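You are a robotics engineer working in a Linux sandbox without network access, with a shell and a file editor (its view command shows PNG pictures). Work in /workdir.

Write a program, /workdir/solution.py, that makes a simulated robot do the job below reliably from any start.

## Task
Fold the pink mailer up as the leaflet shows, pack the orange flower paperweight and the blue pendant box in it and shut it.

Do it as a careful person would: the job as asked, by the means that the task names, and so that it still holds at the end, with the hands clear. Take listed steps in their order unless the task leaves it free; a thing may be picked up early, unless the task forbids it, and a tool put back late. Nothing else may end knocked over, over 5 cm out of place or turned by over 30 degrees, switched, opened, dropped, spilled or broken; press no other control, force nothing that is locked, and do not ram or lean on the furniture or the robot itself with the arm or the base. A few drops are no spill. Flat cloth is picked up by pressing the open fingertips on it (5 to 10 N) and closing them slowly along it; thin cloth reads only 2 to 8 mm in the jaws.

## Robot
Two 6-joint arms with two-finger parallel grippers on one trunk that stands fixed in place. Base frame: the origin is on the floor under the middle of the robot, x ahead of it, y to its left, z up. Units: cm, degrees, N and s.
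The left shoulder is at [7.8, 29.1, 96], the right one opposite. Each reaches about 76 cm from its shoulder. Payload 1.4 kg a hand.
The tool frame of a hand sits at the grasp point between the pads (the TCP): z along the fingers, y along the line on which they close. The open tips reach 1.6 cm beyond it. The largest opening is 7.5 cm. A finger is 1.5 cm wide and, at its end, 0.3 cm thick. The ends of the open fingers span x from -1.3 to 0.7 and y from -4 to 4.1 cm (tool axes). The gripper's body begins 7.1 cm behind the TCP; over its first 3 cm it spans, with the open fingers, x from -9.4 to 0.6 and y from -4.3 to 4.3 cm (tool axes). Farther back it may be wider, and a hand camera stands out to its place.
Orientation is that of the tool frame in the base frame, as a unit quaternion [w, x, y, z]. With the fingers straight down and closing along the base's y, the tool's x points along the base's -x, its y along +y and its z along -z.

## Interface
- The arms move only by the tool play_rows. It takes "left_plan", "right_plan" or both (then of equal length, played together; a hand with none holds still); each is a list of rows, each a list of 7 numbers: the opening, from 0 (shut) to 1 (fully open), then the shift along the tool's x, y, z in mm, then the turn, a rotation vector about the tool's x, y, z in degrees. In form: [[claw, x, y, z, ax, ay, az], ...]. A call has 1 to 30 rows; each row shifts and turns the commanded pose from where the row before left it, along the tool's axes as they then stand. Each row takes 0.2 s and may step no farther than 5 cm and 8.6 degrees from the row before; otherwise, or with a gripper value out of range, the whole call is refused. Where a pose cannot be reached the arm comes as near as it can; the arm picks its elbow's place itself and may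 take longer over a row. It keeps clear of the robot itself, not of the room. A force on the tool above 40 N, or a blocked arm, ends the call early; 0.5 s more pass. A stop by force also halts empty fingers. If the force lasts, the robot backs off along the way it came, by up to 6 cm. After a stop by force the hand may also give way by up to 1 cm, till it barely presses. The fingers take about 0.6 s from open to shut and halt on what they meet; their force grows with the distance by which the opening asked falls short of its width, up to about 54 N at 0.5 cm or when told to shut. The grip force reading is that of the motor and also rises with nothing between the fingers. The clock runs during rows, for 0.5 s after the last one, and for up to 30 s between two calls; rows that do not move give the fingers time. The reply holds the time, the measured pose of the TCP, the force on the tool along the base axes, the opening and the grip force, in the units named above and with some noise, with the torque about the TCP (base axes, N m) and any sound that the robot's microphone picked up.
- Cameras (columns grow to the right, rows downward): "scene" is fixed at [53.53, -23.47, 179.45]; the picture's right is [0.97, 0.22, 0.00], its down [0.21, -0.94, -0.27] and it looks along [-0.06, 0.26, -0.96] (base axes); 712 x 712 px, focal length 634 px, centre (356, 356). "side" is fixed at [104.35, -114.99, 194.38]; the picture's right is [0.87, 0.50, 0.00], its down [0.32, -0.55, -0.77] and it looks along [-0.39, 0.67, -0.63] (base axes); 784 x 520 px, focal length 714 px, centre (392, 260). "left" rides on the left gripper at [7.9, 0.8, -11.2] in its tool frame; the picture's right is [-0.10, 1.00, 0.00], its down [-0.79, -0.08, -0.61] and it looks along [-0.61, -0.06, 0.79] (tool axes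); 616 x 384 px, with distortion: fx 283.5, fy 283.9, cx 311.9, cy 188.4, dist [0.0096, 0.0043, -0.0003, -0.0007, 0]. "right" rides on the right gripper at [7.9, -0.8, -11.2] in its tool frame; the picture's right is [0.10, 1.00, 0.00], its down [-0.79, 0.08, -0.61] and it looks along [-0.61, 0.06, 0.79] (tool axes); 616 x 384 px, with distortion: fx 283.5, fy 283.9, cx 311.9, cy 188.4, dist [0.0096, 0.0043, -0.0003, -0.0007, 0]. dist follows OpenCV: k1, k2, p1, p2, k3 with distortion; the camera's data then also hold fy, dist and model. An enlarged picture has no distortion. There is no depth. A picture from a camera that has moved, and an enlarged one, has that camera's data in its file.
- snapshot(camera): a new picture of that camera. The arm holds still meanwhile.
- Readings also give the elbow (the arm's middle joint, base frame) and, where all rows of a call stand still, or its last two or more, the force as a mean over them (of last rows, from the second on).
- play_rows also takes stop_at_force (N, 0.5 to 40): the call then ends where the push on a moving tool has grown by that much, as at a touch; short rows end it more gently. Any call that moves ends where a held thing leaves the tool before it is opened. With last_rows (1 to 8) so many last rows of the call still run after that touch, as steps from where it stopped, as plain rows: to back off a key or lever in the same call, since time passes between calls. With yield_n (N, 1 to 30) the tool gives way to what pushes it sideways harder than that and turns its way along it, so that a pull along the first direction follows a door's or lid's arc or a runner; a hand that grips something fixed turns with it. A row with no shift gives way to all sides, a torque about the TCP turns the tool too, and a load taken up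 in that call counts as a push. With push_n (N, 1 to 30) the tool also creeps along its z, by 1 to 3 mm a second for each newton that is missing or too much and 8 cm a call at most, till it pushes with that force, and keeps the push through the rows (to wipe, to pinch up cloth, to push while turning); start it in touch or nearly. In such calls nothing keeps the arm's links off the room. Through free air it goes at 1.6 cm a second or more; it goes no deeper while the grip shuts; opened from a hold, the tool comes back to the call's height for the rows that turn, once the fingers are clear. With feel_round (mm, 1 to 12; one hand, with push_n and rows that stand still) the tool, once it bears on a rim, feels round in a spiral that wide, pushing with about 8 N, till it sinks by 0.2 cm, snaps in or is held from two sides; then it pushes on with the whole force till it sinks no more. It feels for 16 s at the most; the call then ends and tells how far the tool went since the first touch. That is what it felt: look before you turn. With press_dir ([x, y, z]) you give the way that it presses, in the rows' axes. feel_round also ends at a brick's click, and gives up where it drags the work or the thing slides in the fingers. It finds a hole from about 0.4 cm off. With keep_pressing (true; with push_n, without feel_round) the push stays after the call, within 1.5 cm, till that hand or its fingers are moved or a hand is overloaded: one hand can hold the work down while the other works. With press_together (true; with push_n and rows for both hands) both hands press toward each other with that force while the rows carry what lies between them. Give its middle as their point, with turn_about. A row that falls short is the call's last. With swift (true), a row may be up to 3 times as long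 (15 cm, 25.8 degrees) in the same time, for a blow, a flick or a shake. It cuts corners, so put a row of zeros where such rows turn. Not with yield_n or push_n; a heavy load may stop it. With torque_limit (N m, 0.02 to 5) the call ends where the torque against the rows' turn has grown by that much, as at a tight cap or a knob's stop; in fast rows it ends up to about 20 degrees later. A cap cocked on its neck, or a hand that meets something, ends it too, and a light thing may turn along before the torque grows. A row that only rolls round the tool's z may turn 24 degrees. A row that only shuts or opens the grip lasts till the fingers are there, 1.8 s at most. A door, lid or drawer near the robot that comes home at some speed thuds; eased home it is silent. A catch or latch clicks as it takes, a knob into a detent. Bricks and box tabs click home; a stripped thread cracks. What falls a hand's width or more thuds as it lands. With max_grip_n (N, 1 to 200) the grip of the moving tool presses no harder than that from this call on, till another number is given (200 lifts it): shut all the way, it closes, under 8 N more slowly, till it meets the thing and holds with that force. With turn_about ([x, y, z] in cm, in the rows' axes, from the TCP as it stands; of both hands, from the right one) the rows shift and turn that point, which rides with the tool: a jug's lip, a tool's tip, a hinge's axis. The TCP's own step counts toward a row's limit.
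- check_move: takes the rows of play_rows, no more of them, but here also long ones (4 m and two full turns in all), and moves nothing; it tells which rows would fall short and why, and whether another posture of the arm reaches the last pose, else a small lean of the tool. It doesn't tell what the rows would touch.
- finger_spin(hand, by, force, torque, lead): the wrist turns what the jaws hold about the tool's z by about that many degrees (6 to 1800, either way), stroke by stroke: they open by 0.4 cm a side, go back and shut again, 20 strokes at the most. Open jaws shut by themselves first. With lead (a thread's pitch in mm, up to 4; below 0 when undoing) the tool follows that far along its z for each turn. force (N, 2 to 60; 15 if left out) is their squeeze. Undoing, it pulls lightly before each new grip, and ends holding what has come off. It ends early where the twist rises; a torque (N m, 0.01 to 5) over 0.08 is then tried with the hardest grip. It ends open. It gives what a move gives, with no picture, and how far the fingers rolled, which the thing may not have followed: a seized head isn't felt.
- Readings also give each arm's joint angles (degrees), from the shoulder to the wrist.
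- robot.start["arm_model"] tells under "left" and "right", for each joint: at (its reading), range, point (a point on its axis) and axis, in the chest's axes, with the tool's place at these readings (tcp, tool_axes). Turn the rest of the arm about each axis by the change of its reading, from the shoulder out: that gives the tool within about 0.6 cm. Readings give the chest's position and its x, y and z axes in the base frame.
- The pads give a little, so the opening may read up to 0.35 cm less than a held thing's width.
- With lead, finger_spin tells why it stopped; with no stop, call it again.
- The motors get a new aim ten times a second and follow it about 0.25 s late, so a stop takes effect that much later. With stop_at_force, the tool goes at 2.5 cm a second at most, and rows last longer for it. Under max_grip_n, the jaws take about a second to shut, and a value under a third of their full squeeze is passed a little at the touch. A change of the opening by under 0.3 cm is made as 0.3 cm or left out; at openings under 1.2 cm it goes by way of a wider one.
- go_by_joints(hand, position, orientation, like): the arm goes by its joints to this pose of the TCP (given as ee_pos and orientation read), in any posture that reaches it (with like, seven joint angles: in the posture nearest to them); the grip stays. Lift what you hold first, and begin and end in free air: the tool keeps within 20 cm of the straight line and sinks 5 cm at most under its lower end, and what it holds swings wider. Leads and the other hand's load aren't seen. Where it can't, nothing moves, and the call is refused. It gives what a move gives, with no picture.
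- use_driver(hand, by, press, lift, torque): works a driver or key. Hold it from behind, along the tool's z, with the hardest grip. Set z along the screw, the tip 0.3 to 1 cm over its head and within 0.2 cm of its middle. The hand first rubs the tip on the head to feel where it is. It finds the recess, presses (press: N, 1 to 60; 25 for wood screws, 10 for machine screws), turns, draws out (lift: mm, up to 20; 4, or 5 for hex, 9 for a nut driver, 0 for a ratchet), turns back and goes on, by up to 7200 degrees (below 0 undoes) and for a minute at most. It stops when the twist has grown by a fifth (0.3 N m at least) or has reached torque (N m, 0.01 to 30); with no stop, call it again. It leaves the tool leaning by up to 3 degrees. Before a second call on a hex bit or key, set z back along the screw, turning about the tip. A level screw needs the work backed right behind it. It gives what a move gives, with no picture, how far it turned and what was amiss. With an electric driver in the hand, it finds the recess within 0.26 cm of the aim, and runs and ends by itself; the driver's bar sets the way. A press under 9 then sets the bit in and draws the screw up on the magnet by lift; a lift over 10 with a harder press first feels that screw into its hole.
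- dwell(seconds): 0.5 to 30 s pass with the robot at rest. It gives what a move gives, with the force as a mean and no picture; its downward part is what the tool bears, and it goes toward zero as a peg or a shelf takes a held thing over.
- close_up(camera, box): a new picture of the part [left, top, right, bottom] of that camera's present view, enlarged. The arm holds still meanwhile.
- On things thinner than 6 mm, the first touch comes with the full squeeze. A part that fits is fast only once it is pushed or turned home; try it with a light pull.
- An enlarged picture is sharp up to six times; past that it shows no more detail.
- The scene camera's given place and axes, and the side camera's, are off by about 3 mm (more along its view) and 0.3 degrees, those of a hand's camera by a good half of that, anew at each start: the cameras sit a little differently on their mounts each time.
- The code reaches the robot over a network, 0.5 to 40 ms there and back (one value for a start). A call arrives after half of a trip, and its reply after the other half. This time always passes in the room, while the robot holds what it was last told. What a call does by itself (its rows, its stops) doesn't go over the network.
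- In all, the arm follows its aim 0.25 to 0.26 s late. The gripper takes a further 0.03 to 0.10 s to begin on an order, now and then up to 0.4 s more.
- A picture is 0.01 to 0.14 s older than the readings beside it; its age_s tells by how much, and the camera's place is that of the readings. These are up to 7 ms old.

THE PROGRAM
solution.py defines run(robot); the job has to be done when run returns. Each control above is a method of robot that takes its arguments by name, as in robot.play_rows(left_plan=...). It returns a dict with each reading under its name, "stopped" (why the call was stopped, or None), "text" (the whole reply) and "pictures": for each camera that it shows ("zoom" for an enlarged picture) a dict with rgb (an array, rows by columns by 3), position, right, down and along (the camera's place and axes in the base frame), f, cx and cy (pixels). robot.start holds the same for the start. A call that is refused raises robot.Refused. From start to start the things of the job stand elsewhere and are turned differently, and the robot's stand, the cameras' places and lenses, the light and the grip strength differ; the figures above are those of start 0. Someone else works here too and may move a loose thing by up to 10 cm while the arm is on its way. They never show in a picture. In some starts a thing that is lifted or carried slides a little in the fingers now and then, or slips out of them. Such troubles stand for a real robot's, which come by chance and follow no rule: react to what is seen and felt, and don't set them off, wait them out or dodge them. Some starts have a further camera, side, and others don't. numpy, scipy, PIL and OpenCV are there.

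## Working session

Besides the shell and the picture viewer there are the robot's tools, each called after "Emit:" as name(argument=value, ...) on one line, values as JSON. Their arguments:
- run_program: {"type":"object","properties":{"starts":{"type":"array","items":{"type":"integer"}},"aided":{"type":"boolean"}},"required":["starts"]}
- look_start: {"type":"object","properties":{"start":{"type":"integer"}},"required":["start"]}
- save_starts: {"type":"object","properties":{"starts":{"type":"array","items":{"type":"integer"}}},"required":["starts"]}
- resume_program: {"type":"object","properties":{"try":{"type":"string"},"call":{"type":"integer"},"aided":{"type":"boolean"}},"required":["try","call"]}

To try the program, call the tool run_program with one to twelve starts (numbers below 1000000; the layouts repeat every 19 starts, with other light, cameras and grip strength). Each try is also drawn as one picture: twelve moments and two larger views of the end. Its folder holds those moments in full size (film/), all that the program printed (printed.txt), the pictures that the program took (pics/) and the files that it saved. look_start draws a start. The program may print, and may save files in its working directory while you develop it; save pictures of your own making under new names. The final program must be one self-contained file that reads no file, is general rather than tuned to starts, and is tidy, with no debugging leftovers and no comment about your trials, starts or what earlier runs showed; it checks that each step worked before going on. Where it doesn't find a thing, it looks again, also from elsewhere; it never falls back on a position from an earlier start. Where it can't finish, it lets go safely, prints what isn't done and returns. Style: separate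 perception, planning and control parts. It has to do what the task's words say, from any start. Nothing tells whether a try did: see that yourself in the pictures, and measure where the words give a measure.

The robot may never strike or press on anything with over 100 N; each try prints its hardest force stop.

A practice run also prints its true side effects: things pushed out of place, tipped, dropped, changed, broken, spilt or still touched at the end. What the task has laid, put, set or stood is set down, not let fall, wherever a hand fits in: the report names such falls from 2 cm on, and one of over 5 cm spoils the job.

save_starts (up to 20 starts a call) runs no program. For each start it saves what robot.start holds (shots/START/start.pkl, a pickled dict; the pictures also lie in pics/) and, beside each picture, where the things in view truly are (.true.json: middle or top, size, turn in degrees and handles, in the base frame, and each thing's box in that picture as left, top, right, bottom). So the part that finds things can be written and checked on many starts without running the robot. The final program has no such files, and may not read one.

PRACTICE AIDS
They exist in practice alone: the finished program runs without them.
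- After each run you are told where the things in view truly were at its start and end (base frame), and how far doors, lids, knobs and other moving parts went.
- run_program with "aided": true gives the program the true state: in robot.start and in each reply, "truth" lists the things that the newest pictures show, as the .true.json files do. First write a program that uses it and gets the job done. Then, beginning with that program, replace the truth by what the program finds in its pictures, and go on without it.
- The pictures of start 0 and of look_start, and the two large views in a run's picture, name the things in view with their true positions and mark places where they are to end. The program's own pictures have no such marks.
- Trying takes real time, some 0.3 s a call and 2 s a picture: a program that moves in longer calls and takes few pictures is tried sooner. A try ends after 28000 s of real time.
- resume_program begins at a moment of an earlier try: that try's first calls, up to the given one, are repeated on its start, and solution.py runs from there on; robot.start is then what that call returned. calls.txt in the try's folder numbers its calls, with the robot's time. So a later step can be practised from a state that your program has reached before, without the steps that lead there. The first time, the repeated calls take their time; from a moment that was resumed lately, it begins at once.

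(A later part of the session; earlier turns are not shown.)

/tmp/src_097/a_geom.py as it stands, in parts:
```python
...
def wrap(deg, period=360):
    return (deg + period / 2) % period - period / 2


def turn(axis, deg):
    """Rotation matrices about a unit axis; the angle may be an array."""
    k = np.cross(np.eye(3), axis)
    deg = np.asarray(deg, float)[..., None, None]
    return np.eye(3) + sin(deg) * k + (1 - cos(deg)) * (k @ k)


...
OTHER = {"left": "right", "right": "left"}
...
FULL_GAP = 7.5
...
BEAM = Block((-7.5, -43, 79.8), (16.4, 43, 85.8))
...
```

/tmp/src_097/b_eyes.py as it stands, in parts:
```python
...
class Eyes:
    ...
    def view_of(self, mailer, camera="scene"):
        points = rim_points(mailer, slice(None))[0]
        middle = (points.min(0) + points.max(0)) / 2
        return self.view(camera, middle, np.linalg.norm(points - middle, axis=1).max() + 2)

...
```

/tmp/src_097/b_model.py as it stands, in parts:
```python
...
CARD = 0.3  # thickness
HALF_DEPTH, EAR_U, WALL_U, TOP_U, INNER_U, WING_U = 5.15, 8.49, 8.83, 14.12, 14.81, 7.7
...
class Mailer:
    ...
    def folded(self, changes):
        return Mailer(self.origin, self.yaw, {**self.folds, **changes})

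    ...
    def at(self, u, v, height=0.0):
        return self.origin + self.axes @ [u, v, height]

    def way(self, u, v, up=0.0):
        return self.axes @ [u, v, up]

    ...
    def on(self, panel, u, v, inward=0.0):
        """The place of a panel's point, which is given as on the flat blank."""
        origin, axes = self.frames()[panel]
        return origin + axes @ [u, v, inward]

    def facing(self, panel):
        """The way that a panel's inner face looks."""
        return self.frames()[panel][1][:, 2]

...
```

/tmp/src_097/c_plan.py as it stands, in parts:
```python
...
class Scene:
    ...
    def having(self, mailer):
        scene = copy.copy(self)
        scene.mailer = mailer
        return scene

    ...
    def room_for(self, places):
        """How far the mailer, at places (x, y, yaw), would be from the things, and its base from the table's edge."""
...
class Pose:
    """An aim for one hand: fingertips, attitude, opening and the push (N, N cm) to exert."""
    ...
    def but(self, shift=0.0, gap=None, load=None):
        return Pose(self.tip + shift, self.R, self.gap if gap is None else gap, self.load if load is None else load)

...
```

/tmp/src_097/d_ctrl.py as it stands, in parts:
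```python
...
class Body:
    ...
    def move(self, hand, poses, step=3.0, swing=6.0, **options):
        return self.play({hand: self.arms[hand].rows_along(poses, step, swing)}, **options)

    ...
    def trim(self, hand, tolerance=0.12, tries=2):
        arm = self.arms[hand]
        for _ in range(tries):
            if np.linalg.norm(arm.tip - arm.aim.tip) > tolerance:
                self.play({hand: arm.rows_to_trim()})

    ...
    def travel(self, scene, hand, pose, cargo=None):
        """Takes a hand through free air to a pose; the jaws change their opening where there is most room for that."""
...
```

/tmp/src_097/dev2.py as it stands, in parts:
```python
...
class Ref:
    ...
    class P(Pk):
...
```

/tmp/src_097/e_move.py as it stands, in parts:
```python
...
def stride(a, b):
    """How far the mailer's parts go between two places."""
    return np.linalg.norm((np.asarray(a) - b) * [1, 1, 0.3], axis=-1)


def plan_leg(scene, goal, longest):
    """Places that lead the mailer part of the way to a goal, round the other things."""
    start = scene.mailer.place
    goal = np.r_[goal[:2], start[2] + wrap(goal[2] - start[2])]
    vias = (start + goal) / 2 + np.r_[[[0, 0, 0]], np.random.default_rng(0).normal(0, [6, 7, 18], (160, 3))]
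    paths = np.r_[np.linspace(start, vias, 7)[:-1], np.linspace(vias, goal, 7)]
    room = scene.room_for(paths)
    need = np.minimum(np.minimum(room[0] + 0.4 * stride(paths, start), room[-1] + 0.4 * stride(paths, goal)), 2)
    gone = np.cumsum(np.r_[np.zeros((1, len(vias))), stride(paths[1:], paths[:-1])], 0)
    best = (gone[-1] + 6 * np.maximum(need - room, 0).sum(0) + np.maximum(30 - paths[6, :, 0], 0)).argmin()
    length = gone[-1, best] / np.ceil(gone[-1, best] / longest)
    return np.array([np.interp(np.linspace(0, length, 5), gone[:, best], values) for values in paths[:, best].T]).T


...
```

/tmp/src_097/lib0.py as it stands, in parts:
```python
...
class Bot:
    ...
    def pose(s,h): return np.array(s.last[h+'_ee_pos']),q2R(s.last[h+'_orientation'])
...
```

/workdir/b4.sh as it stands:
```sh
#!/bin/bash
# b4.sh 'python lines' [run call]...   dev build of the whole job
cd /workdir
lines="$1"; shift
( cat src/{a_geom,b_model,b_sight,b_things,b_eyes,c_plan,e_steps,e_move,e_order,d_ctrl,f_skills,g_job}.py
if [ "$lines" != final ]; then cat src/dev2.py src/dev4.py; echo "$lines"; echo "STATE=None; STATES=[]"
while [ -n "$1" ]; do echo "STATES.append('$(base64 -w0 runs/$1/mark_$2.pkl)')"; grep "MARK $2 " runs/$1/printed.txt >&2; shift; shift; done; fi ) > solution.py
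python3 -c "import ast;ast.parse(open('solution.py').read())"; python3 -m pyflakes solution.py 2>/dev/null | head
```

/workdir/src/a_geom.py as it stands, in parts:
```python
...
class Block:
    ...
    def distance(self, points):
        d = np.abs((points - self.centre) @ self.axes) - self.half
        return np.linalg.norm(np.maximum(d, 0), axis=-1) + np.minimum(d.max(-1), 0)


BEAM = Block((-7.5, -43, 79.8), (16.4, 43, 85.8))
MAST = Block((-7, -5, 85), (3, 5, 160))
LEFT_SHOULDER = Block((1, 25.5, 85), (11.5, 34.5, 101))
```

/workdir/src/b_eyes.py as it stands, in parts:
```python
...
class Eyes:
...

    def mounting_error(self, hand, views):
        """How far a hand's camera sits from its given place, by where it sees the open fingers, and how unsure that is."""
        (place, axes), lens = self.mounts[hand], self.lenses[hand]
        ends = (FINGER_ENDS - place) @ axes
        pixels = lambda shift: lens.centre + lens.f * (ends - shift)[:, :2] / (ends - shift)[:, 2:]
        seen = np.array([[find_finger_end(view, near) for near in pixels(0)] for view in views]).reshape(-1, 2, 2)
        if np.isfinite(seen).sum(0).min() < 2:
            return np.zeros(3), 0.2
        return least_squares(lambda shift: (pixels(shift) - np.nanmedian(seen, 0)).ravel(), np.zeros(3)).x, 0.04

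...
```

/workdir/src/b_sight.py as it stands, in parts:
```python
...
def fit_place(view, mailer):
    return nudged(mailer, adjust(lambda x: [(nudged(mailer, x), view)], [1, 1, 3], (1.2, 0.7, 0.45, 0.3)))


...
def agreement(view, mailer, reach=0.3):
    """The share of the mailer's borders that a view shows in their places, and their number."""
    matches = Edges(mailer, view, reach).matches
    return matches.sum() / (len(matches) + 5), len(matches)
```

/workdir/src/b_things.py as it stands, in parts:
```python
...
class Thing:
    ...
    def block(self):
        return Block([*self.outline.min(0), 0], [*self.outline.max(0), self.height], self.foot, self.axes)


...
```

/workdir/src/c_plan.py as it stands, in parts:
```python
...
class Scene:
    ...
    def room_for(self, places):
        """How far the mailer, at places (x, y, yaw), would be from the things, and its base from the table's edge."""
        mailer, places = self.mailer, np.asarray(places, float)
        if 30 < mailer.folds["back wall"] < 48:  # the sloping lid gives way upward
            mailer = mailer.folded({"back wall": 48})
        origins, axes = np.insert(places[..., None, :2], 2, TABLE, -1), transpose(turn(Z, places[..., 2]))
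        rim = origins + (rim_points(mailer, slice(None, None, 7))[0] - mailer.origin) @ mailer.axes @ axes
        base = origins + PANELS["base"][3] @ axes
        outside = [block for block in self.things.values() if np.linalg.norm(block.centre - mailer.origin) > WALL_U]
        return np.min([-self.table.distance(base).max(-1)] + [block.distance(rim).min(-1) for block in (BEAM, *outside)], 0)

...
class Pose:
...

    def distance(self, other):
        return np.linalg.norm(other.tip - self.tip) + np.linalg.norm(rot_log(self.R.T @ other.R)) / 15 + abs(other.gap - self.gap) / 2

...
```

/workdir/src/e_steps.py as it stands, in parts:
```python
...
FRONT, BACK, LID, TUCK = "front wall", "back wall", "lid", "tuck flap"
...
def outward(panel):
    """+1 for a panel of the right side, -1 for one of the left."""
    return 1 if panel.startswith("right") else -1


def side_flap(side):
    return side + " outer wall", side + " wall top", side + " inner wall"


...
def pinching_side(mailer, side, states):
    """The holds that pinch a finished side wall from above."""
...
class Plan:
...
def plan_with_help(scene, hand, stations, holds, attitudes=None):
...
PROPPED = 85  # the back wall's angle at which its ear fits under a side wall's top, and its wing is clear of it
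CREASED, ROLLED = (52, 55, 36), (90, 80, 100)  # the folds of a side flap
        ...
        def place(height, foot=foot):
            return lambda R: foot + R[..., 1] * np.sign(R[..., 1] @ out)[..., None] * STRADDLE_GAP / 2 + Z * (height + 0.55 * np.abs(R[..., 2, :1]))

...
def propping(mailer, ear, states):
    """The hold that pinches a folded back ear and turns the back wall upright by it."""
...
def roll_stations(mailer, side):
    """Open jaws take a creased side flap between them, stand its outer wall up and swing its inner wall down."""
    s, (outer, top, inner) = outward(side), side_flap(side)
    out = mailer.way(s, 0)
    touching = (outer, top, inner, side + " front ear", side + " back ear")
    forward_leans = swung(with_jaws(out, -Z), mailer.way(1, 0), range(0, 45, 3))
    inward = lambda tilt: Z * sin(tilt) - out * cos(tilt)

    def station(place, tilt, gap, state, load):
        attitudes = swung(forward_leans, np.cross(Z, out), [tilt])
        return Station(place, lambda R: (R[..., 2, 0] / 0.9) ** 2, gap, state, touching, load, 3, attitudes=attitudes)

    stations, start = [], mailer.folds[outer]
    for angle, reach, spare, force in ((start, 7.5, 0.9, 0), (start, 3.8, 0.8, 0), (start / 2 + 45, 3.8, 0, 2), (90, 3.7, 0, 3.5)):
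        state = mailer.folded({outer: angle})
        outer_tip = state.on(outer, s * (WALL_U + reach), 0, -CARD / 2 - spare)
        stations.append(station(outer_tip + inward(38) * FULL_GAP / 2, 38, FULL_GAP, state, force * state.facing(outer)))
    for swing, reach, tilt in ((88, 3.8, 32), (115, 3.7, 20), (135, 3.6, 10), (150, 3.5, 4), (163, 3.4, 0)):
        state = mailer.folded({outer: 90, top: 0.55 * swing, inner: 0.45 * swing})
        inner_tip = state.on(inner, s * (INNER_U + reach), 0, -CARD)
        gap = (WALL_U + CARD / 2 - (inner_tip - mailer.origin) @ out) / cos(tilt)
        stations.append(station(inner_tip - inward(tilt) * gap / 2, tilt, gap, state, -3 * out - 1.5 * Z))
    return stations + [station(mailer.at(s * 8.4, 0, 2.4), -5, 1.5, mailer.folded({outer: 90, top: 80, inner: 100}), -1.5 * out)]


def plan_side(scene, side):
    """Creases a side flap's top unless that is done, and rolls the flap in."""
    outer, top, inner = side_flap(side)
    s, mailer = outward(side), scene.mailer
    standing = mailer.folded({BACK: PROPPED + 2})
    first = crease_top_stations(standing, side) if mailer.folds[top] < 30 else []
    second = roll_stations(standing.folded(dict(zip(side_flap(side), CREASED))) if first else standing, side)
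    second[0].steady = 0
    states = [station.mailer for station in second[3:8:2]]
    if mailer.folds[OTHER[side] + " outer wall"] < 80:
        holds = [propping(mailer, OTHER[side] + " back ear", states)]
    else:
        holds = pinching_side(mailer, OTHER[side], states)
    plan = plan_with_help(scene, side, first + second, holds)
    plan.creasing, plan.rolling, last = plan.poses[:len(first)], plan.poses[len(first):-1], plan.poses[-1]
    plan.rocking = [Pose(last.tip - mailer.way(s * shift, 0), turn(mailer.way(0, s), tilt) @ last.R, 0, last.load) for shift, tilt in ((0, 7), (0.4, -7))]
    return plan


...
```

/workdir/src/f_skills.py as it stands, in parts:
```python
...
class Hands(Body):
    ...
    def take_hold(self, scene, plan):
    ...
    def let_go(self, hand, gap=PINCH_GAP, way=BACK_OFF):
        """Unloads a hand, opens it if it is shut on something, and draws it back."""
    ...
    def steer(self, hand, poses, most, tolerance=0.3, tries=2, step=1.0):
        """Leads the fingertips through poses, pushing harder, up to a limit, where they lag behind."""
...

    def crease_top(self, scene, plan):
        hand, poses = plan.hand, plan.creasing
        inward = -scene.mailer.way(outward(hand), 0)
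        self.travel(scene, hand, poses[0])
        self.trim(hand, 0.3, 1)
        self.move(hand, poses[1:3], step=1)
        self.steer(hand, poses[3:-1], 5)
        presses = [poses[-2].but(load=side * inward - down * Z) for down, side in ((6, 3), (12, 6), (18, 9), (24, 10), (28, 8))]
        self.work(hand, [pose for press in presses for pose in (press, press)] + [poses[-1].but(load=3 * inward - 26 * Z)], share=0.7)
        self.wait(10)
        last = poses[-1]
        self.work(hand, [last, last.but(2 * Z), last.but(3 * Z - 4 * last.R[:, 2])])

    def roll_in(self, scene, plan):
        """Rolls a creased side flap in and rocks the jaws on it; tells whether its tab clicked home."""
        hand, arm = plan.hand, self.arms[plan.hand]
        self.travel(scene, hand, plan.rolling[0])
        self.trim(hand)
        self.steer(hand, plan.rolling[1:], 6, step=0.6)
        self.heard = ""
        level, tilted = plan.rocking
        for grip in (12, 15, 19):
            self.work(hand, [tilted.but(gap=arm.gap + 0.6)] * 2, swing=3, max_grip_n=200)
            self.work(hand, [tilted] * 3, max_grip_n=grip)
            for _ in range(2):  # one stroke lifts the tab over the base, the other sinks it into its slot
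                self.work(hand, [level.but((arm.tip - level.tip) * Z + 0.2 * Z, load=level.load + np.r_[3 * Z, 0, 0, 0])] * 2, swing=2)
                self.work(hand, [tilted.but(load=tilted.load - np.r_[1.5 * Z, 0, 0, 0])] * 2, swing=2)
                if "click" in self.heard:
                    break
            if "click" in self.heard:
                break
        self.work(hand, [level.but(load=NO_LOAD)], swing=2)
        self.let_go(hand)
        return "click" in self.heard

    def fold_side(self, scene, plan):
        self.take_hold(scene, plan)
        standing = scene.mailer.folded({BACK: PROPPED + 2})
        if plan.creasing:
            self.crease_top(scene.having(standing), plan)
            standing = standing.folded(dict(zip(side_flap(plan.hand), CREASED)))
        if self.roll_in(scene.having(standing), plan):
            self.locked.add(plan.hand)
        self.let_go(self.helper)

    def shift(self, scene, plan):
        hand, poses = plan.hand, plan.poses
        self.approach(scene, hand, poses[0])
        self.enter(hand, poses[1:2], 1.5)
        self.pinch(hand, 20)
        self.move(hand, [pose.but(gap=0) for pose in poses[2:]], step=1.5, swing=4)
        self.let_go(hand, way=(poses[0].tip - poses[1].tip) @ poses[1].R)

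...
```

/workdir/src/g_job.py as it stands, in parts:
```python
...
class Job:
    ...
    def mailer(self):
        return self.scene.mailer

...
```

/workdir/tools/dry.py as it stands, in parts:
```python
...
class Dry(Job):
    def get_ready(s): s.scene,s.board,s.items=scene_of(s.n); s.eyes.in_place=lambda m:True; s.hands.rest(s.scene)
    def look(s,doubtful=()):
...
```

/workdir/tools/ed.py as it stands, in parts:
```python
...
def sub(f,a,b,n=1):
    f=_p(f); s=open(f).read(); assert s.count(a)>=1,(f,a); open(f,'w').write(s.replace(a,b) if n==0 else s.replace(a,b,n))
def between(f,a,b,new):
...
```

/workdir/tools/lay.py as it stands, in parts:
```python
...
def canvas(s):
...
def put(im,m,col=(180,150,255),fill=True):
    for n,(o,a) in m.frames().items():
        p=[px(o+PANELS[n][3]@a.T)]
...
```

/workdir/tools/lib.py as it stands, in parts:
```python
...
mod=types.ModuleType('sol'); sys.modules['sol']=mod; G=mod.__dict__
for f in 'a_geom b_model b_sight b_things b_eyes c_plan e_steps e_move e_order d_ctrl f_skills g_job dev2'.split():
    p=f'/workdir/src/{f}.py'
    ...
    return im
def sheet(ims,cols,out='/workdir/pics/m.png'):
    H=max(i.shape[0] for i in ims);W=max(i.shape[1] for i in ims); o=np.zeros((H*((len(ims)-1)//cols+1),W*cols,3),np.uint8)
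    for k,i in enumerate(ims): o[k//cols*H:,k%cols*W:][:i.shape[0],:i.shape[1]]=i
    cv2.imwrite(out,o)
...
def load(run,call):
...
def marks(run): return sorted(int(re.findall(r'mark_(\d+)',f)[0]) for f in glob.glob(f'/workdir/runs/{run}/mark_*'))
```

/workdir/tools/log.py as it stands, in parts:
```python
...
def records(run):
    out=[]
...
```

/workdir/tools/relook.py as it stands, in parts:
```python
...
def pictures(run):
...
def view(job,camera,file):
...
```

```bash
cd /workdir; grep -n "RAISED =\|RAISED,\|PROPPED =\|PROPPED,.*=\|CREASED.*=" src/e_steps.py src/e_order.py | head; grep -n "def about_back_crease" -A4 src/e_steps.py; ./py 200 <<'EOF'
from relook import *
from log import records
for run,base,n,calls in (('100_start65','097_start65',509,(518,521,559,562,564)),('101_start74','097_start74',392,(403,405,406,444,447,449))):
    job=load(base,n); P=pictures(run); R={r['n']:r for r in records(run)}
    for c in calls:
        if c not in R or c+1 not in P or not R[c]['true']: continue
        r=R[c]
        for h,a in job.hands.arms.items(): a.aim=Pose(r['arms'][h]['aim'],r['arms'][h]['aimR'],r['arms'][h]['agap'])
        v=view(job,'scene',P[c+1]); m=job.mailer.folded({BACK:84})
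        if r['true'][1]['right wall top']>30: m=m.folded(dict(zip(side_flap('right'),CREASED)))
        s=fit_place(v,m); t=np.array(r['true'][0]); L=lambda p:(np.r_[np.r_[p[:2]-m.place[:2],0]@m.axes[:,:2],p[2]-m.place[2]]).round(1)
        print(run,c,r['chain'][-1],'seen',L(s.place),'true',L(t),'%.2f %d'%agreement(v,s))
EOF
```

```text
src/e_steps.py:183:PROPPED = 85  # the back wall's angle at which its ear fits under a side wall's top, and its wing is clear of it
src/e_steps.py:184:CREASED, ROLLED = (52, 55, 36), (90, 80, 100)  # the folds of a side flap
src/e_order.py:10:RAISED = 10  # the fold from which a fingertip fits under a panel's edge
248:def about_back_crease(mailer, angle):
249-    return turn(mailer.way(1, 0), angle - mailer.folds[BACK])
250-
251-
252-def ear_stroke(mailer, ear, top):
100_start65 518 take_hold seen [-0.1 -0.8  0.9] true [ 0.1 -1.3  0.9] 0.91 227
100_start65 521 trim seen [-0.1 -1.   1.4] true [ 0.1 -1.3  0.9] 0.88 225
100_start65 559 work seen [-0.9 -1.3  0.4] true [-0.7 -1.5 -0.1] 0.53 140
100_start65 562 trim seen [-0.9 -1.4 -0.2] true [-0.7 -1.5 -0.1] 0.51 125
100_start65 564 trim seen [-0.9 -1.4 -0.2] true [-0.7 -1.5 -0.1] 0.51 125
101_start74 403 take_hold seen [-0.1 -0.3  1.1] true [ 0.  -0.4  1.9] 0.86 203
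101_start74 406 trim seen [-0.1 -0.2  1. ] true [ 0.  -0.4  1.9] 0.81 204
101_start74 444 work seen [-0.3 -0.5 -0.6] true [-0.2 -0.7 -0.1] 0.80 128
101_start74 447 trim seen [-0.3 -0.4 -0.3] true [-0.2 -0.7 -0.1] 0.84 84
101_start74 449 trim seen [-0.3 -0.4 -0.2] true [-0.2 -0.7 -0.1] 0.84 81
```

```bash
cd /workdir && python3 tools/brief.py 097_start72 | cut -c1-170 | head -14; ./py 200 <<'EOF'
from lib import *
last=None
for n in marks('097_start72'):
    j=load('097_start72',n); b=np.r_[j.board.foot[:2],wrap(j.board.yaw,180)].round(1)
    if last is None or np.abs(b-last).max()>0.8: print(n,'stage',j.at,'board',b,'mailer',j.mailer.place.round(),'room %.1f'%j.scene.room_for(j.mailer.place))
    last=b
EOF
```

```text
=> 30.5,13.3,-18 #58
lift front wall @58 [l0] => 30.8,14.1,-18 FW=18 #73
front wall @73 [r10] => 31.2,13.9,-18 FW=94 RFE=-37 LFE=-37 #113
raise the edge of a back ear @113 mv [ 29.28 15.31 -92.5 ] (shift0.2) => 29.0,14.5,-54 #125
(drag7.8) => 29.8,15.0,-82 #136
(shift7.9) => 29.3,15.5,-92 #149
[l41] => 29.2,14.4,-92 LBE=18 #164
back wall @164 mv [ 29.94 14.88 -92.3 ] [l43] => 28.7,14.3,-95 LBE=31 BW=33 #197
back wall @197 [l26] => 28.4,14.2,-95 BW=43 #222
lift left inner wall @222 mv [ 38 18 -70] (shift2.4) => 30.7,19.4,-80 BW=40 #236
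(shift0.1) => 38.3,18.0,-70 #250
[l5] => 38.7,17.4,-69 LIW=21 #265
lift right inner wall @265 [l2] => 38.1,18.3,-70 RIW=19 #280
left front ear @280 [l12] => 38.0,18.2,-70 FW=87 LFE=90 #315
58 stage 0 board [ 45.9 -10.  -50.6] mailer [ 30.  13. -18.] room 1.1
125 stage 3 board [ 42.6 -14.  -24.8] mailer [ 29.  15. -54.] room 0.1
```

```bash
cd /workdir && sed -n '/^def plan_leg/,/^def plan_pull_out/p' src/e_move.py | sed -n '14,90p'; sed -n '1,/^def lift_step/p' src/e_order.py; ./py 200 <<'EOF'
from lib import *
import lay
j=load('097_start72',113); sc=j.scene; goal=np.array([29.28,15.31,-92.5])
for longest in (6,12,25):
    leg=plan_leg(sc,goal,longest); print(leg[-1].round(1),sc.room_for(leg).round(1))
im=lay.canvas(15); lay.put(im,sc.mailer); lay.put(im,sc.mailer.put([29,14.5,-54]),(0,0,255),False);lay.put(im,sc.mailer.put(goal),(0,160,0),False)
cv2.imwrite('/workdir/pics/m.png',cv2.resize(im,None,fx=2,fy=2))
EOF
```

```text
def plan_drag(scene, places):
    """Both hands press on parts of the mailer that lie flat, well apart, and slide it through places."""
    states, courses = [scene.mailer.put(place) for place in places], {hand: [] for hand in SIDE}
    for panel, spot in PRESS_SPOTS.items():
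        points = np.array([state.at(*spot, CARD) for state in states])
        if scene.table.distance(points).max() < -2 and scene.mailer.on(panel, *spot)[2] < TABLE + 1.3:
            stations = [Station(on_face(points[0], Z, 2.5), upright(35), touching=tuple(PANELS))]
            stations += [Station(on_face(point, Z), upright(70), 0, state, tuple(PANELS), steady=3).straining(-DRAG_PRESS * Z) for point, state in zip(points, states)]
            for hand in SIDE:
                course = Course(scene, hand, stations, keep=200)
                courses[hand].append((course.best(None, REST), course, np.array(spot)))
    pairs = []
    for (left_cost, left_poses, left_balls), _, left_spot in courses["left"]:
        for (right_cost, *_), course, right_spot in courses["right"]:
            span = np.linalg.norm(left_spot - right_spot)
            if span > 14 and (states[2].at(*left_spot) - states[2].at(*right_spot))[1] > 0:
                pairs.append((left_cost + 200 / span, right_cost, left_poses, left_balls, course))
    plans = [Plan(np.inf, "left", [])]
    for cost, right_cost, poses, balls, course in sorted(pairs, key=lambda pair: pair[0] + pair[1]):
        if cost + right_cost < cheapest(plans).cost:
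            right_cost, right_poses, _ = course.best(balls, REST)
            plans.append(Plan(cost + right_cost, "left", poses, hold_poses=right_poses))
    return cheapest(plans)


def plan_shift(scene, places):
    """One hand takes the mailer through places by its front wall."""
    mailer, plans = scene.mailer, []
    for u in (-3, 3):
        hold = pinching(mailer, FRONT, [(u, -8.3)], [])[0]
        stations = hold.stations + [Station(state.on(FRONT, u, -8.3), whichever, CARD, state, (FRONT,), steady=30, turned=turn(Z, state.yaw - mailer.yaw))
                                    for state in map(mailer.put, places[1:])]
        plans += [plan_alone(scene, hand, stations, hold.attitudes) for hand in SIDE]
    return cheapest(plans)


def plan_pull_out(scene):


# ============================================================================ planning: what comes next, and where

FLAT_PLACE, TRAY_PLACE, LID_PLACE = (38, 12, -78), (43, 14, -82), (44, 12, -80)  # where the arms reach well
TIPPED = {LID: 34, TUCK: 84}
FRONT_EARS, BACK_EARS = ("left front ear", "right front ear"), ("left back ear", "right back ear")
WINGS = ("left lid wing", "right lid wing")
SPLAYED = dict.fromkeys(FRONT_EARS, -40)  # by the side flaps, when the front wall is folded far over
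RAISED = 10  # the fold from which a fingertip fits under a panel's edge


class Step:
    """One thing to do to the mailer: its planner, the skill that carries the plan out, and the folds that it should leave."""

    def __init__(self, name, planner, skill, folds, place):
        self.name, self.planner, self.skill, self.folds, self.place = name, planner, skill, folds, place


def find_place(scene, planner, favourite, elsewhere):
    """A free place for the mailer, near a favourite one, at which a step is easy; else the least hard one."""
    places = favourite + np.array([(x, y, yaw) for x in range(-14, 9, 2) for y in range(-36, 16, 3) for yaw in range(-48, 49, 8)])
    room = scene.room_for(places)
    rank = np.linalg.norm((places - favourite) * [1, 0.5, 0.35], axis=1) + beyond(-room, -4, 1.2) + np.where(room < 0.6, np.inf, 0)
    rank[stride(places, scene.mailer.place) < 5 * elsewhere] = np.inf
    best, least, chance = scene.mailer.place, np.inf, np.random.default_rng(0)
    for count in range(130):
        if least < (EASY + min(count, 10) if count < 50 else FAIR):
            break
        if count % 65 < 25 and np.isfinite(rank.min()):
            place = places[rank.argmin()]
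            rank += 8 * np.exp(-(stride(places, place) / 4.5) ** 2)
            rank[(places == place).all(1)] = np.inf
        else:
            nearby = best + chance.normal(0, [1.5, 2, 7], (40, 3))
            place = nearby[np.minimum(scene.room_for(nearby), 0.4).argmax()]
        cost = planner(scene.having(scene.mailer.put(place))).cost + 50 * max(-scene.room_for(place), 0)
        if cost < least:
            best, least = place, cost
    return best


def lift_step(panel, roll):
[ 29.9  14.1 -37.4] [ 1.1  0.5  0.  -0.2 -0.4]
[ 28.7  14.3 -56.5] [ 1.1  0.  -0.4 -0.2 -0.1]
[ 29.3  15.3 -92.5] [ 1.1 -0.4 -0.1  0.   0.6]
```

View /workdir/pics/m.png

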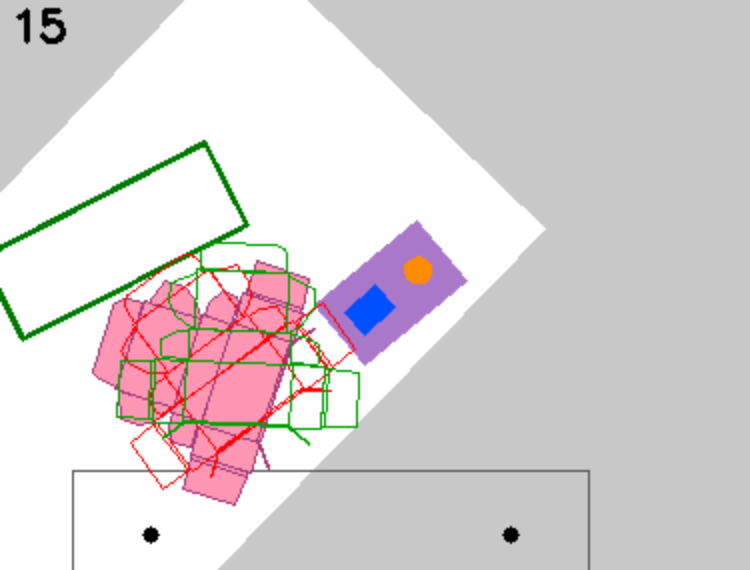

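```bash
cd /workdir && ./py 280 <<'EOF'
from ed import *
sub('a_geom','''        return np.linalg.norm(np.maximum(d, 0), axis=-1) + np.minimum(d.max(-1), 0)


BEAM''','''        return np.linalg.norm(np.maximum(d, 0), axis=-1) + np.minimum(d.max(-1), 0)

    def room_beside(self, points):
        """Like distance; but for points within, how far they would have to go sideways to get out."""
        d = np.abs((points - self.centre) @ self.axes) - self.half
        return np.where(d.max(-1) < 0.2, d[..., :2].max(-1), self.distance(points))


BEAM''')
sub('c_plan','[block.distance(rim).min(-1) for block in (BEAM, *outside)], 0)','[BEAM.distance(rim).min(-1)] + [block.room_beside(rim).min(-1) for block in outside], 0)')
between('e_move','    vias = (start + goal) / 2','    length = gone[-1, best]','''    via, chance = (start + goal) / 2, np.random.default_rng(0)
    for spread in ([6, 7, 18], [2, 2, 8]):
        vias = via + np.r_[[[0, 0, 0]], chance.normal(0, spread, (160, 3))]
        paths = np.r_[np.linspace(start, vias, 7)[:-1], np.linspace(vias, goal, 7)]
        room = scene.room_for(paths)
        need = np.minimum(np.minimum(room[0] + 0.4 * stride(paths, start), room[-1] + 0.4 * stride(paths, goal)), 2)
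        gone = np.cumsum(np.r_[np.zeros((1, len(vias))), stride(paths[1:], paths[:-1])], 0)
        best = (gone[-1] + 6 * np.maximum(need - room, 0).sum(0) - 30 * np.minimum(room.min(0), 0) + np.maximum(30 - paths[6, :, 0], 0)).argmin()
        via = vias[best]
''')
# side roll
between('e_steps','    for angle, reach, spare, force in ((start, 7.5','    for swing, reach, tilt in ((88','''    for angle, reach, spare, force, tilt in ((start, 7.5, 0.9, 0, 38), (start, 3.8, 0.8, 0, 38), (start / 2 + 45, 3.8, 0, 2, 41), (90, 3.9, 0, 3.5, 44)):
        state = mailer.folded({outer: angle})
        outer_tip = state.on(outer, s * (WALL_U + reach), 0, -CARD / 2 - spare)
        stations.append(station(outer_tip + inward(tilt) * FULL_GAP / 2, tilt, FULL_GAP, state, force * state.facing(outer)))
    stations.append(station(outer_tip + inward(42) * 2.9, 42, 5.8, state, force * state.facing(outer)))
''')
sub('e_steps','states = [station.mailer for station in second[3:8:2]]','states = [second[k].mailer for k in (3, 6, 8)]')
sub('e_steps','''    if mailer.folds[OTHER[side] + " outer wall"] < 80:
        holds = [propping(mailer, OTHER[side] + " back ear", states)]
    else:
        holds = pinching_side(mailer, OTHER[side], states)
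    plan = plan_with_help(scene, side, first + second, holds)
''','''    propped = mailer.folds[OTHER[side] + " outer wall"] < 80
    holds = [propping(mailer, OTHER[side] + " back ear", states)] if propped else pinching_side(mailer, OTHER[side], states)
    plan = plan_with_help(scene, side, first + second, holds)
    plan.propped = propped
''')
sub('c_plan','''    def distance(self, other):
        return np.linalg.norm(other.tip''','''    def turned(self, pivot, T):
        return Pose(pivot + T @ (self.tip - pivot), T @ self.R, self.gap, self.load)

    def distance(self, other):
        return np.linalg.norm(other.tip''')
sub('b_eyes','''    def mounting_error(''','''    def slip(self, mailer):
        """How far the middle of the mailer has slid, as far as that is clearly seen."""
        view = self.view_of(mailer)
        seen = fit_place(view, mailer)
        share, count = agreement(view, seen)
        return (seen.origin - mailer.origin) * (share > 0.45 and count > 60 and np.linalg.norm(seen.origin - mailer.origin) < 2.5)

    def mounting_error(''')
between('f_skills','    def crease_top(self, scene, plan):','        self.travel(scene, hand, poses[0])','''    def crease_top(self, scene, plan, slip):
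        hand, poses = plan.hand, [pose.but(slip) for pose in plan.creasing]
        inward = -scene.mailer.way(outward(hand), 0)
''')
sub('f_skills','''        self.move(hand, poses[1:3], step=1)
        self.steer(hand, poses[3:-1], 5)
''','''        self.move(hand, poses[1:3], step=1)
        self.steer(hand, poses[3:4], 5)
        outer, top, inner = side_flap(hand)
        slip = self.eyes.slip(scene.mailer.folded({outer: 10, top: 9, inner: 33}))
        poses = [pose.but(slip) for pose in poses]
        self.steer(hand, poses[4:-1], 5)
''')
between('f_skills','    def roll_in(self, scene, plan):','        for grip in (12, 15, 19):','''    def roll_in(self, scene, plan, slip):
        """Rolls a creased side flap in and rocks the jaws on it; tells whether its tab clicked home."""
        hand, arm = plan.hand, self.arms[plan.hand]
        self.travel(scene, hand, plan.rolling[0].but(slip))
        self.trim(hand)
        self.steer(hand, [pose.but(slip) for pose in plan.rolling[1:]], 6, step=0.6)
        self.heard = ""
        level, tilted = (pose.but(slip) for pose in plan.rocking)
''')
sub('f_skills','''        for grip in (12, 15, 19):
''','''        for grip in (12, 15, 19, 15):
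            if plan.propped and grip == 15:  # the back ear has to make way for the wall's top
                self.held = self.held.turned(scene.mailer.at(0, HALF_DEPTH), turn(scene.mailer.way(1, 0), 4))
''')
between('f_skills','    def fold_side(self, scene, plan):','    def shift(self','''    def fold_side(self, scene, plan):
        """Creases and rolls in a side flap, following the mailer where it slides meanwhile."""
        self.take_hold(scene, plan)
        standing = scene.mailer.folded({BACK: PROPPED} if plan.propped else {})

        def followed():
            slip = self.eyes.slip(standing)
            return scene.having(standing.put(standing.place + slip)), plan, slip

        if plan.creasing:
            self.crease_top(*followed())
            standing = standing.folded(dict(zip(side_flap(plan.hand), CREASED)))
        if self.roll_in(*followed()):
            self.locked.add(plan.hand)
        self.let_go(self.helper)

''')
from lib import *
j=load('097_start72',113); sc=j.scene; goal=np.array([29.28,15.31,-92.5])
for longest in (12,25):
    leg=plan_leg(sc,goal,longest); print(leg[-1].round(1),sc.room_for(leg).round(1))
print(sc.room_for(np.linspace(sc.mailer.place,[28.7,14.3,-56.5],5)).round(1))
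EOF
grep -n "def put" -A3 src/b_model.py; grep -n "def place" -A2 src/b_model.py; grep -n "RAISED" src/e_order.py; grep -n "PROPPED" src/*_*.py | grep -v x_lab | cut -c1-140; sed -n '/^def plan_move/,/^def /p' src/e_move.py
```

```text
[ 24.4  17.4 -35.2] [1.1 1.3 0.6 0.5 0.4]
[ 25.4  17.  -49.2] [1.1 0.6 0.5 0.4 0.4]
[ 1.1 -0.2 -2.3 -1.8 -1.5]
61:    def put(self, place):
62-        return Mailer(place[:2], place[2], self.folds)
63-
64-    def at(self, u, v, height=0.0):
58:    def place(self):
59-        return np.r_[self.origin[:2], self.yaw]
60-
10:RAISED = 10  # the fold from which a fingertip fits under a panel's edge
49:    if folds[FRONT] < RAISED:
70:    if folds[ear] < RAISED and folds[BACK] < 14:
77:        if sum(folds[panel] for panel in side_flap(side)) < RAISED:
91:        if folds[outer] + folds[top] + folds[inner] < RAISED:
src/e_steps.py:183:PROPPED = 85  # the back wall's angle at which its ear fits under a side wall's top, and its wing is clear of it
src/e_steps.py:305:    steps = [(angle, force, mailer.folded({BACK: angle})) for angle, force in zip(np.linspace(start, PROPPED, 4)[1:], (6,
src/e_steps.py:306:    for angle, force, state in steps + [(PROPPED, 13, state) for state in states]:
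src/e_steps.py:358:    standing = mailer.folded({BACK: PROPPED + 2})
src/f_skills.py:277:        standing = scene.mailer.folded({BACK: PROPPED} if plan.propped else {})
def plan_move(scene, goal):
    """The next leg of the mailer's way to a place: by its front wall if that stands and can be reached, else by pressing on it."""
    plans = []
    for longest in (16, 8, 4):
        places = plan_leg(scene, goal, longest)
        for planner in (plan_shift, plan_drag) if scene.mailer.folds[FRONT] > 60 else (plan_drag,):
            plans.append(planner(scene, places))
            plans[-1].end = places[-1]
            if plans[-1].cost < FAIR:
                return plans[-1]
    return cheapest(plans)


LEANS = np.arange(-60, 61, 4)
BESIDE_FINGERS = ("board", "base", BOX, WEIGHT, *(name for name in PANELS if name.startswith(("left", "right")) and "wing" not in name))


def grasp_options(scene, hand, foot, yaws, gap, short, tips=(0,)):
```

```bash
cd /workdir && sed -n '/^def one/,$p' tools/dry.py | tail -6; cp /tmp/dry_9.txt /tmp/dry_9.old; sed -i 's/s.eyes.in_place=lambda m:True;/s.eyes.in_place=lambda m:True; s.eyes.slip=lambda m:np.zeros(3);/' tools/dry.py; ./b4.sh 'UNTIL=0' && (python3 tools/off2.py 9 | tail -2 &  timeout 500 python3 tools/dry.py 9 15; wait); paste -d'|' <(cut -c1-75 /tmp/dry_9.txt) <(cut -c1-75 /tmp/dry_15.txt) | column -t -s'|' | cut -c1-160; grep "roll in" /tmp/dry_9.old
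```

```text
            except KeyError as e: print('CANNOT',name,e); continue
            except Exception: traceback.print_exc(file=out); break
        print('END',n,'cpu %.0f'%(time.process_time()-t))
if __name__=='__main__':
    import multiprocessing as mp
    with mp.Pool(2) as p: p.map(one,[int(a) for a in sys.argv[1:]] or range(19),1)

cpu 32.0
  roll in the right side right 25  cpu 0
  roll in the left side left 27  cpu 0
bash: column: command not found
```

```bash
cd /workdir && grep -h "roll in\|!!\|STUCK\|CANNOT\|END\|Error" /tmp/dry_9.txt; echo; cut -c1-110 /tmp/dry_15.txt | head -42; tail -2 /tmp/dry_15.txt
```

```text
  roll in the right side right 25  cpu 0
  roll in the left side left 28  cpu 0
END 9 cpu 39

  raise the edge of the front wall left 1  cpu 0
  fold up the front wall right 9  cpu 5
   moved [ 30.56  13.02 -17.87] -> [ 26.19  14.74 -65.52] goal [ 26.19  14.74 -65.52]
  raise the edge of a back ear left 53  cpu 240
   moved [ 26.19  14.74 -65.52] -> [ 26.19  14.74 -65.52] goal [ 26.19  14.74 -65.52]
  fold up the back wall right 53  cpu 208
   moved [ 26.19  14.74 -65.52] -> [ 36.  24. -78.] goal [ 36  24 -78]
  raise the edge of the left inner wall left 4  cpu 2
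  raise the edge of the right inner wall left 3  cpu 0
  fold in the left front ear left 13  cpu 2
  fold in the right front ear right 9  cpu 2
  fold in the right back ear right 7  cpu 2
   moved [ 36.  24. -78.] -> [ 35.  26. -66.] goal [ 35  26 -66]
  fold in the left back ear left 19  cpu 13
   moved [ 35.  26. -66.] -> [ 43.  17. -58.] goal [ 43  17 -58]
  roll in the right side right 36  cpu 7
   moved [ 35.  26. -66.] -> [ 43.  17. -58.] goal [ 43  17 -58]
  roll in the right side right 36  cpu 7
```

```bash
cd /workdir && ./b4.sh final && rm -rf /tmp/src_102 && cp -r src /tmp/src_102 && cp solution.py /tmp/solution_102.py && wc solution.py && grep -n "truth\|pickle\|open(" solution.py | head; (nohup nice -n 19 python3 tools/dry.py 14 2 5 10 12 17 >/dev/null 2>&1 &)
```

```text
  2709  17188 139983 solution.py
```

Emit:
run_program(starts=[76,77,78,79,80,81,82,83,84,85,86,87])

```text
start 76: the program ran to its end; ended at 1159 s after 560 calls; force stops 0; side effects: none; picture: runs/102_start76/film.png
truly, at the start (base frame, cm): pink mailer middle [39.1, 13.8, 74.1], turned -58.0 degrees; orange flower paperweight middle [53.4, -9.9, 76.2], turned -124.0 degrees; pink mailer inside top [39.4, 14.0, 74.3], turned -58.0 degrees; blue pendant box middle [62.1, -15.8, 76.1], turned -119.0 degrees; pink mailer left outer wall middle [33.0, 23.5, 74.1], turned to -0.0 degrees (shut 90.0, open 0.0); pink mailer left back ear middle [39.9, 26.9, 74.1], turned to 0.0 degrees (shut 90.0, open 0.0); pink mailer left wall top middle [31.4, 26.0, 74.1], turned to -0.0 degrees (shut 90.0, open 0.0); pink mailer back wall middle [45.7, 17.9, 74.1], turned to -0.0 degrees (shut 90.0, open 0.0); pink mailer left inner wall middle [29.9, 28.5, 74.1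], turned to -0.0 degrees (shut 90.0, open 0.0); pink mailer left front ear middle [26.9, 18.8, 74.1], turned to -0.0 degrees (shut 90.0, open 0.0); pink mailer left lid wing middle [47.1, 30.1, 74.1], turned to 0.0 degrees (shut 90.0, open 0.0); pink mailer front wall middle [32.5, 9.6, 74.1], turned to 0.0 degrees (shut 90.0, open 0.0); pink mailer lid middle [52.2, 21.9, 74.1], turned to -0.0 degrees (shut 90.0, open 0.0); pink mailer right back ear middle [51.2, 8.7, 74.1], turned to 0.0 degrees (shut 90.0, open 0.0); pink mailer right outer wall middle [45.2, 4.0, 74.1], turned to -0.0 degrees (shut 90.0, open 0.0); pink mailer tuck flap middle [58.3, 25.8, 74.1], turned to -0.0 degrees (shut 90.0, open 0.0)
truly, at the end (base frame, cm): pink mailer middle [41.8, 14.8, 77.7], turned -88.0 degrees; orange flower paperweight middle [53.4, -9.9, 76.2], turned -124.0 degrees; pink mailer inside top [42.2, 14.8, 77.5], turned -88.0 degrees; blue pendant box middle [62.1, -15.8, 76.1], turned -119.0 degrees; pink mailer left front ear middle [41.1, 23.2, 81.5], turned to 91.4 degrees (shut 90.0, open 0.0); pink mailer left inner wall middle [42.0, 32.0, 78.5], turned to 21.2 degrees (shut 90.0, open 0.0); pink mailer left wall top middle [41.4, 29.3, 77.8], turned to 0.6 degrees (shut 90.0, open 0.0); pink mailer front wall middle [39.8, 14.7, 83.1], turned to 91.2 degrees (shut 90.0, open 0.0); pink mailer left outer wall middle [41.5, 26.3, 77.7], turned to 0.7 degrees (shut 90.0, open 0.0); pink mailer left back ear middle [47.8, 23.5, 76.4], turned to 89.9 degrees (shut 90.0, open 0.0); pink mailer right front ear middle [41.6, 6.2, 81.4], turned to 87.3 degrees (shut 90.0, open 0.0); pink mailer right inner wall middle [46.3, 5.2, 82.2], turned to 42.1 degrees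 (shut 90.0, open 0.0); pink mailer back wall middle [48.2, 15.0, 74.2], turned to 43.3 degrees (shut 90.0, open 0.0); mailer leaflet middle [61.1, 44.1, 87.3], turned -34.0 degrees; pink mailer right outer wall middle [43.5, 4.4, 79.2], turned to 51.9 degrees (shut 90.0, open 0.0); pink mailer left lid wing middle [55.6, 24.8, 74.2], turned to 0.6 degrees (shut 90.0, open 0.0)
truly, parts that move: pink mailer left outer wall turns from 90 (shut) to 0 (open) degrees: -0 at the start, -0.1 to 2.1 on the way, 0.7 at the end; pink mailer left back ear turns from 90 (shut) to 0 (open) degrees: 0 at the start, 0 to 151.1 on the way, 89.9 at the end; pink mailer left wall top turns from 90 (shut) to 0 (open) degrees: -0 at the start, -0 to 1.6 on the way, 0.6 at the end; pink mailer back wall turns from 90 (shut) to 0 (open) degrees: -0 at the start, -0.4 to 87.3 on the way, 43.3 at the end; pink mailer left inner wall turns from 90 (shut) to 0 (open) degrees: -0 at the start, -0.1 to 45.7 on the way, 21.2 at the end; pink mailer left front ear turns from 90 (shut) to 0 (open) degrees: -0 at the start, -71 to 154 on the way, 91.4 at the end; pink mailer left lid wing turns from 90 (shut) to 0 (open) degrees: 0 at the start, 0 to 0.6 on the way, 0.6 at the end; pink mailer front wall turns from 90 (shut) to 0 (open) degrees: 0 at the start, 0 to 158.6 on the way, 91.2 at the end
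Trying to roll in the right side: an arm fell short
Trying to roll in the right side: the left hand missed the card
Trying to roll in the right side: an arm fell short
Trying to roll in the right side: the left hand missed the card
Trying to roll in the right side: the left hand missed the card
Trying to roll in the right side: the left hand missed the card
Stopped: failed to roll in the right side. Not done: roll in the sides; pack the paperweight and the pendant box; fold in the lid's wings; tuck the lid in.

start 77: the program ran to its end; ended at 1792 s after 964 calls; force stops 0; side effects: none; picture: runs/102_start77/film.png
truly, at the start (base frame, cm): pink mailer middle [38.4, 5.9, 74.1], turned -64.0 degrees; orange flower paperweight middle [62.3, -12.0, 76.2], turned -70.0 degrees; pink mailer inside top [38.8, 6.1, 74.3], turned -64.0 degrees; blue pendant box middle [72.1, -8.4, 76.1], turned -65.0 degrees; pink mailer right front ear middle [36.2, -7.1, 74.1], turned to -0.0 degrees (shut 90.0, open 0.0); pink mailer left outer wall middle [33.4, 16.3, 74.1], turned to -0.0 degrees (shut 90.0, open 0.0); pink mailer left front ear middle [26.8, 12.2, 74.1], turned to -0.0 degrees (shut 90.0, open 0.0); pink mailer left wall top middle [32.1, 18.9, 74.1], turned to -0.0 degrees (shut 90.0, open 0.0); pink mailer right inner wall middle [46.0, -9.7, 74.1], turned to -0.0 degrees (shut 90.0, open 0.0); pink mailer left inner wall middle [30.8, 21.6, 74.1], turned to -0.0 degrees (shut 90.0, open 0.0); pink mailer right wall top middle [44.8, -7.1, 74.1], turned to -0.0 degrees (shut 90.0, open 0.0); pink mailer right outer wall middle [43.5, -4.4, 74.1], turned to -0.0 degrees (shut 90.0, open 0.0); pink mailer left back ear middle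 [40.6, 18.9, 74.1], turned to 0.0 degrees (shut 90.0, open 0.0); pink mailer front wall middle [31.4, 2.5, 74.1], turned to 0.0 degrees (shut 90.0, open 0.0); pink mailer back wall middle [45.5, 9.3, 74.1], turned to -0.0 degrees (shut 90.0, open 0.0); pink mailer left lid wing middle [48.2, 21.4, 74.1], turned to 0.0 degrees (shut 90.0, open 0.0)
truly, at the end (base frame, cm): pink mailer middle [39.8, 11.2, 74.1], turned -85.0 degrees; orange flower paperweight middle [40.2, 7.5, 75.4], turned -74.0 degrees; pink mailer inside top [40.2, 11.2, 74.3], turned -85.0 degrees; blue pendant box middle [39.1, 14.8, 75.3], turned -85.0 degrees; pink mailer left wall top middle [39.0, 19.7, 79.5], turned to 80.3 degrees (shut 90.0, open 0.0); pink mailer left lid wing middle [39.0, 18.8, 77.8], turned to 91.6 degrees (shut 90.0, open 0.0); pink mailer left front ear middle [36.1, 19.4, 76.7], turned to 89.4 degrees (shut 90.0, open 0.0); pink mailer left outer wall middle [39.0, 20.0, 76.8], turned to 89.5 degrees (shut 90.0, open 0.0); pink mailer left inner wall middle [39.1, 19.3, 77.0], turned to 98.8 degrees (shut 90.0, open 0.0); pink mailer left back ear middle [41.9, 19.9, 76.6], turned to 89.5 degrees (shut 90.0, open 0.0); pink mailer lid middle [39.8, 11.2, 79.7], turned to 86.2 degrees (shut 90.0, open 0.0); pink mailer tuck flap middle [34.9, 10.8, 77.6], turned to 93.2 degrees (shut 90.0, open 0.0); pink mailer front wall middle [34.6, 10.7, 76.8], turned to 89.2 degrees (shut 90.0, open 0.0); pink mailer back wall middle [44.9, 11.7, 76.8], turned to 91.2 degrees (shut 90.0, open 0.0); mailer leaflet middle [63.1, 40.2, 87.3], turned -39.0 degrees; pink mailer right wall top middle [40.5, 2.7, 79.5], turned to 77.4 degrees (shut 90.0, open 0.0)
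truly, parts that move: pink mailer right front ear turns from 90 (shut) to 0 (open) degrees: -0 at the start, -45.4 to 147.8 on the way, 89.5 at the end; pink mailer left outer wall turns from 90 (shut) to 0 (open) degrees: -0 at the start, -0.3 to 90.6 on the way, 89.5 at the end; pink mailer left front ear turns from 90 (shut) to 0 (open) degrees: -0 at the start, -51.2 to 151.8 on the way, 89.4 at the end; pink mailer left wall top turns from 90 (shut) to 0 (open) degrees: -0 at the start, -0.2 to 96.9 on the way, 80.3 at the end; pink mailer right inner wall turns from 90 (shut) to 0 (open) degrees: -0 at the start, -0.3 to 116.6 on the way, 101.6 at the end; pink mailer left inner wall turns from 90 (shut) to 0 (open) degrees: -0 at the start, -0.1 to 108.9 on the way, 98.8 at the end; pink mailer right wall top turns from 90 (shut) to 0 (open) degrees: -0 at the start, -10.1 to 86.6 on the way, 77.4 at the end; pink mailer right outer wall turns from 90 (shut) to 0 (open) degrees: -0 at the start, -0.1 to 91.2 on the way, 89.6 at the end
The mailer is folded, packed and shut.

start 78: the program ran to its end; ended at 1553 s after 811 calls; force stops 0; side effects: none; picture: runs/102_start78/film.png
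truly, at the start (base frame, cm): pink mailer middle [32.1, 16.1, 74.1], turned -15.0 degrees; orange flower paperweight middle [55.0, -10.1, 76.2], turned -26.0 degrees; pink mailer inside top [32.2, 16.5, 74.3], turned -15.0 degrees; blue pendant box middle [59.6, -0.7, 76.1], turned -21.0 degrees; pink mailer back wall middle [34.1, 23.7, 74.1], turned to -0.0 degrees (shut 90.0, open 0.0); pink mailer lid middle [36.1, 31.0, 74.1], turned to -0.0 degrees (shut 90.0, open 0.0); pink mailer left back ear middle [23.7, 26.3, 74.1], turned to 0.0 degrees (shut 90.0, open 0.0); pink mailer right back ear middle [44.4, 20.8, 74.1], turned to 0.0 degrees (shut 90.0, open 0.0); pink mailer left outer wall middle [21.0, 19.0, 74.1], turned to -0.0 degrees (shut 90.0, open 0.0); pink mailer left lid wing middle [26.8, 33.6, 74.1], turned to 0.0 degrees (shut 90.0, open 0.0); pink mailer right lid wing middle [45.4, 28.7, 74.1], turned to 0.0 degrees (shut 90.0, open 0.0); pink mailer front wall middle [30.1, 8.6, 74.1], turned to 0.0 degrees (shut 90.0, open 0.0); pink mailer right outer wall middle [43.2, 13.2, 74.1], turned to -0.0 degrees (shut 90.0, open 0.0); pink mailer left wall top middle [18.1, 19.8, 74.1], turned to -0.0 degrees (shut 90.0, open 0.0); pink mailer tuck flap middle [37.9, 38.1, 74.1], turned to -0.0 degrees (shut 90.0, open 0.0); pink mailer right wall top middle [46.1, 12.4, 74.1], turned to -0.0 degrees (shut 90.0, open 0.0)
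truly, at the end (base frame, cm): pink mailer middle [41.6, 16.9, 74.1], turned -86.0 degrees; orange flower paperweight middle [41.6, 13.4, 75.4], turned -10.0 degrees; pink mailer inside top [42.0, 17.0, 74.3], turned -86.0 degrees; blue pendant box middle [41.2, 20.2, 75.3], turned 92.0 degrees; pink mailer left wall top middle [41.0, 25.4, 79.5], turned to 83.2 degrees (shut 90.0, open 0.0); pink mailer left front ear middle [38.1, 25.2, 76.7], turned to 89.4 degrees (shut 90.0, open 0.0); pink mailer left lid wing middle [41.1, 24.6, 77.3], turned to 89.7 degrees (shut 90.0, open 0.0); pink mailer left outer wall middle [41.0, 25.8, 76.8], turned to 89.5 degrees (shut 90.0, open 0.0); pink mailer left inner wall middle [41.0, 25.1, 77.0], turned to 96.0 degrees (shut 90.0, open 0.0); pink mailer left back ear middle [43.9, 25.6, 76.6], turned to 89.4 degrees (shut 90.0, open 0.0); pink mailer lid middle [41.6, 16.9, 79.2], turned to 91.4 degrees (shut 90.0, open 0.0); pink mailer front wall middle [36.4, 16.6, 76.8], turned to 89.3 degrees (shut 90.0, open 0.0); pink mailer tuck flap middle [36.7, 16.6, 76.7], turned to 88.1 degrees (shut 90.0, open 0.0); pink mailer back wall middle [46.7, 17.3, 76.8], turned to 91.2 degrees (shut 90.0, open 0.0); pink mailer right wall top middle [42.2, 8.4, 79.5], turned to 81.5 degrees (shut 90.0, open 0.0); pink mailer right lid wing middle [42.2, 9.3, 77.3], turned to 90.8 degrees (shut 90.0, open 0.0)
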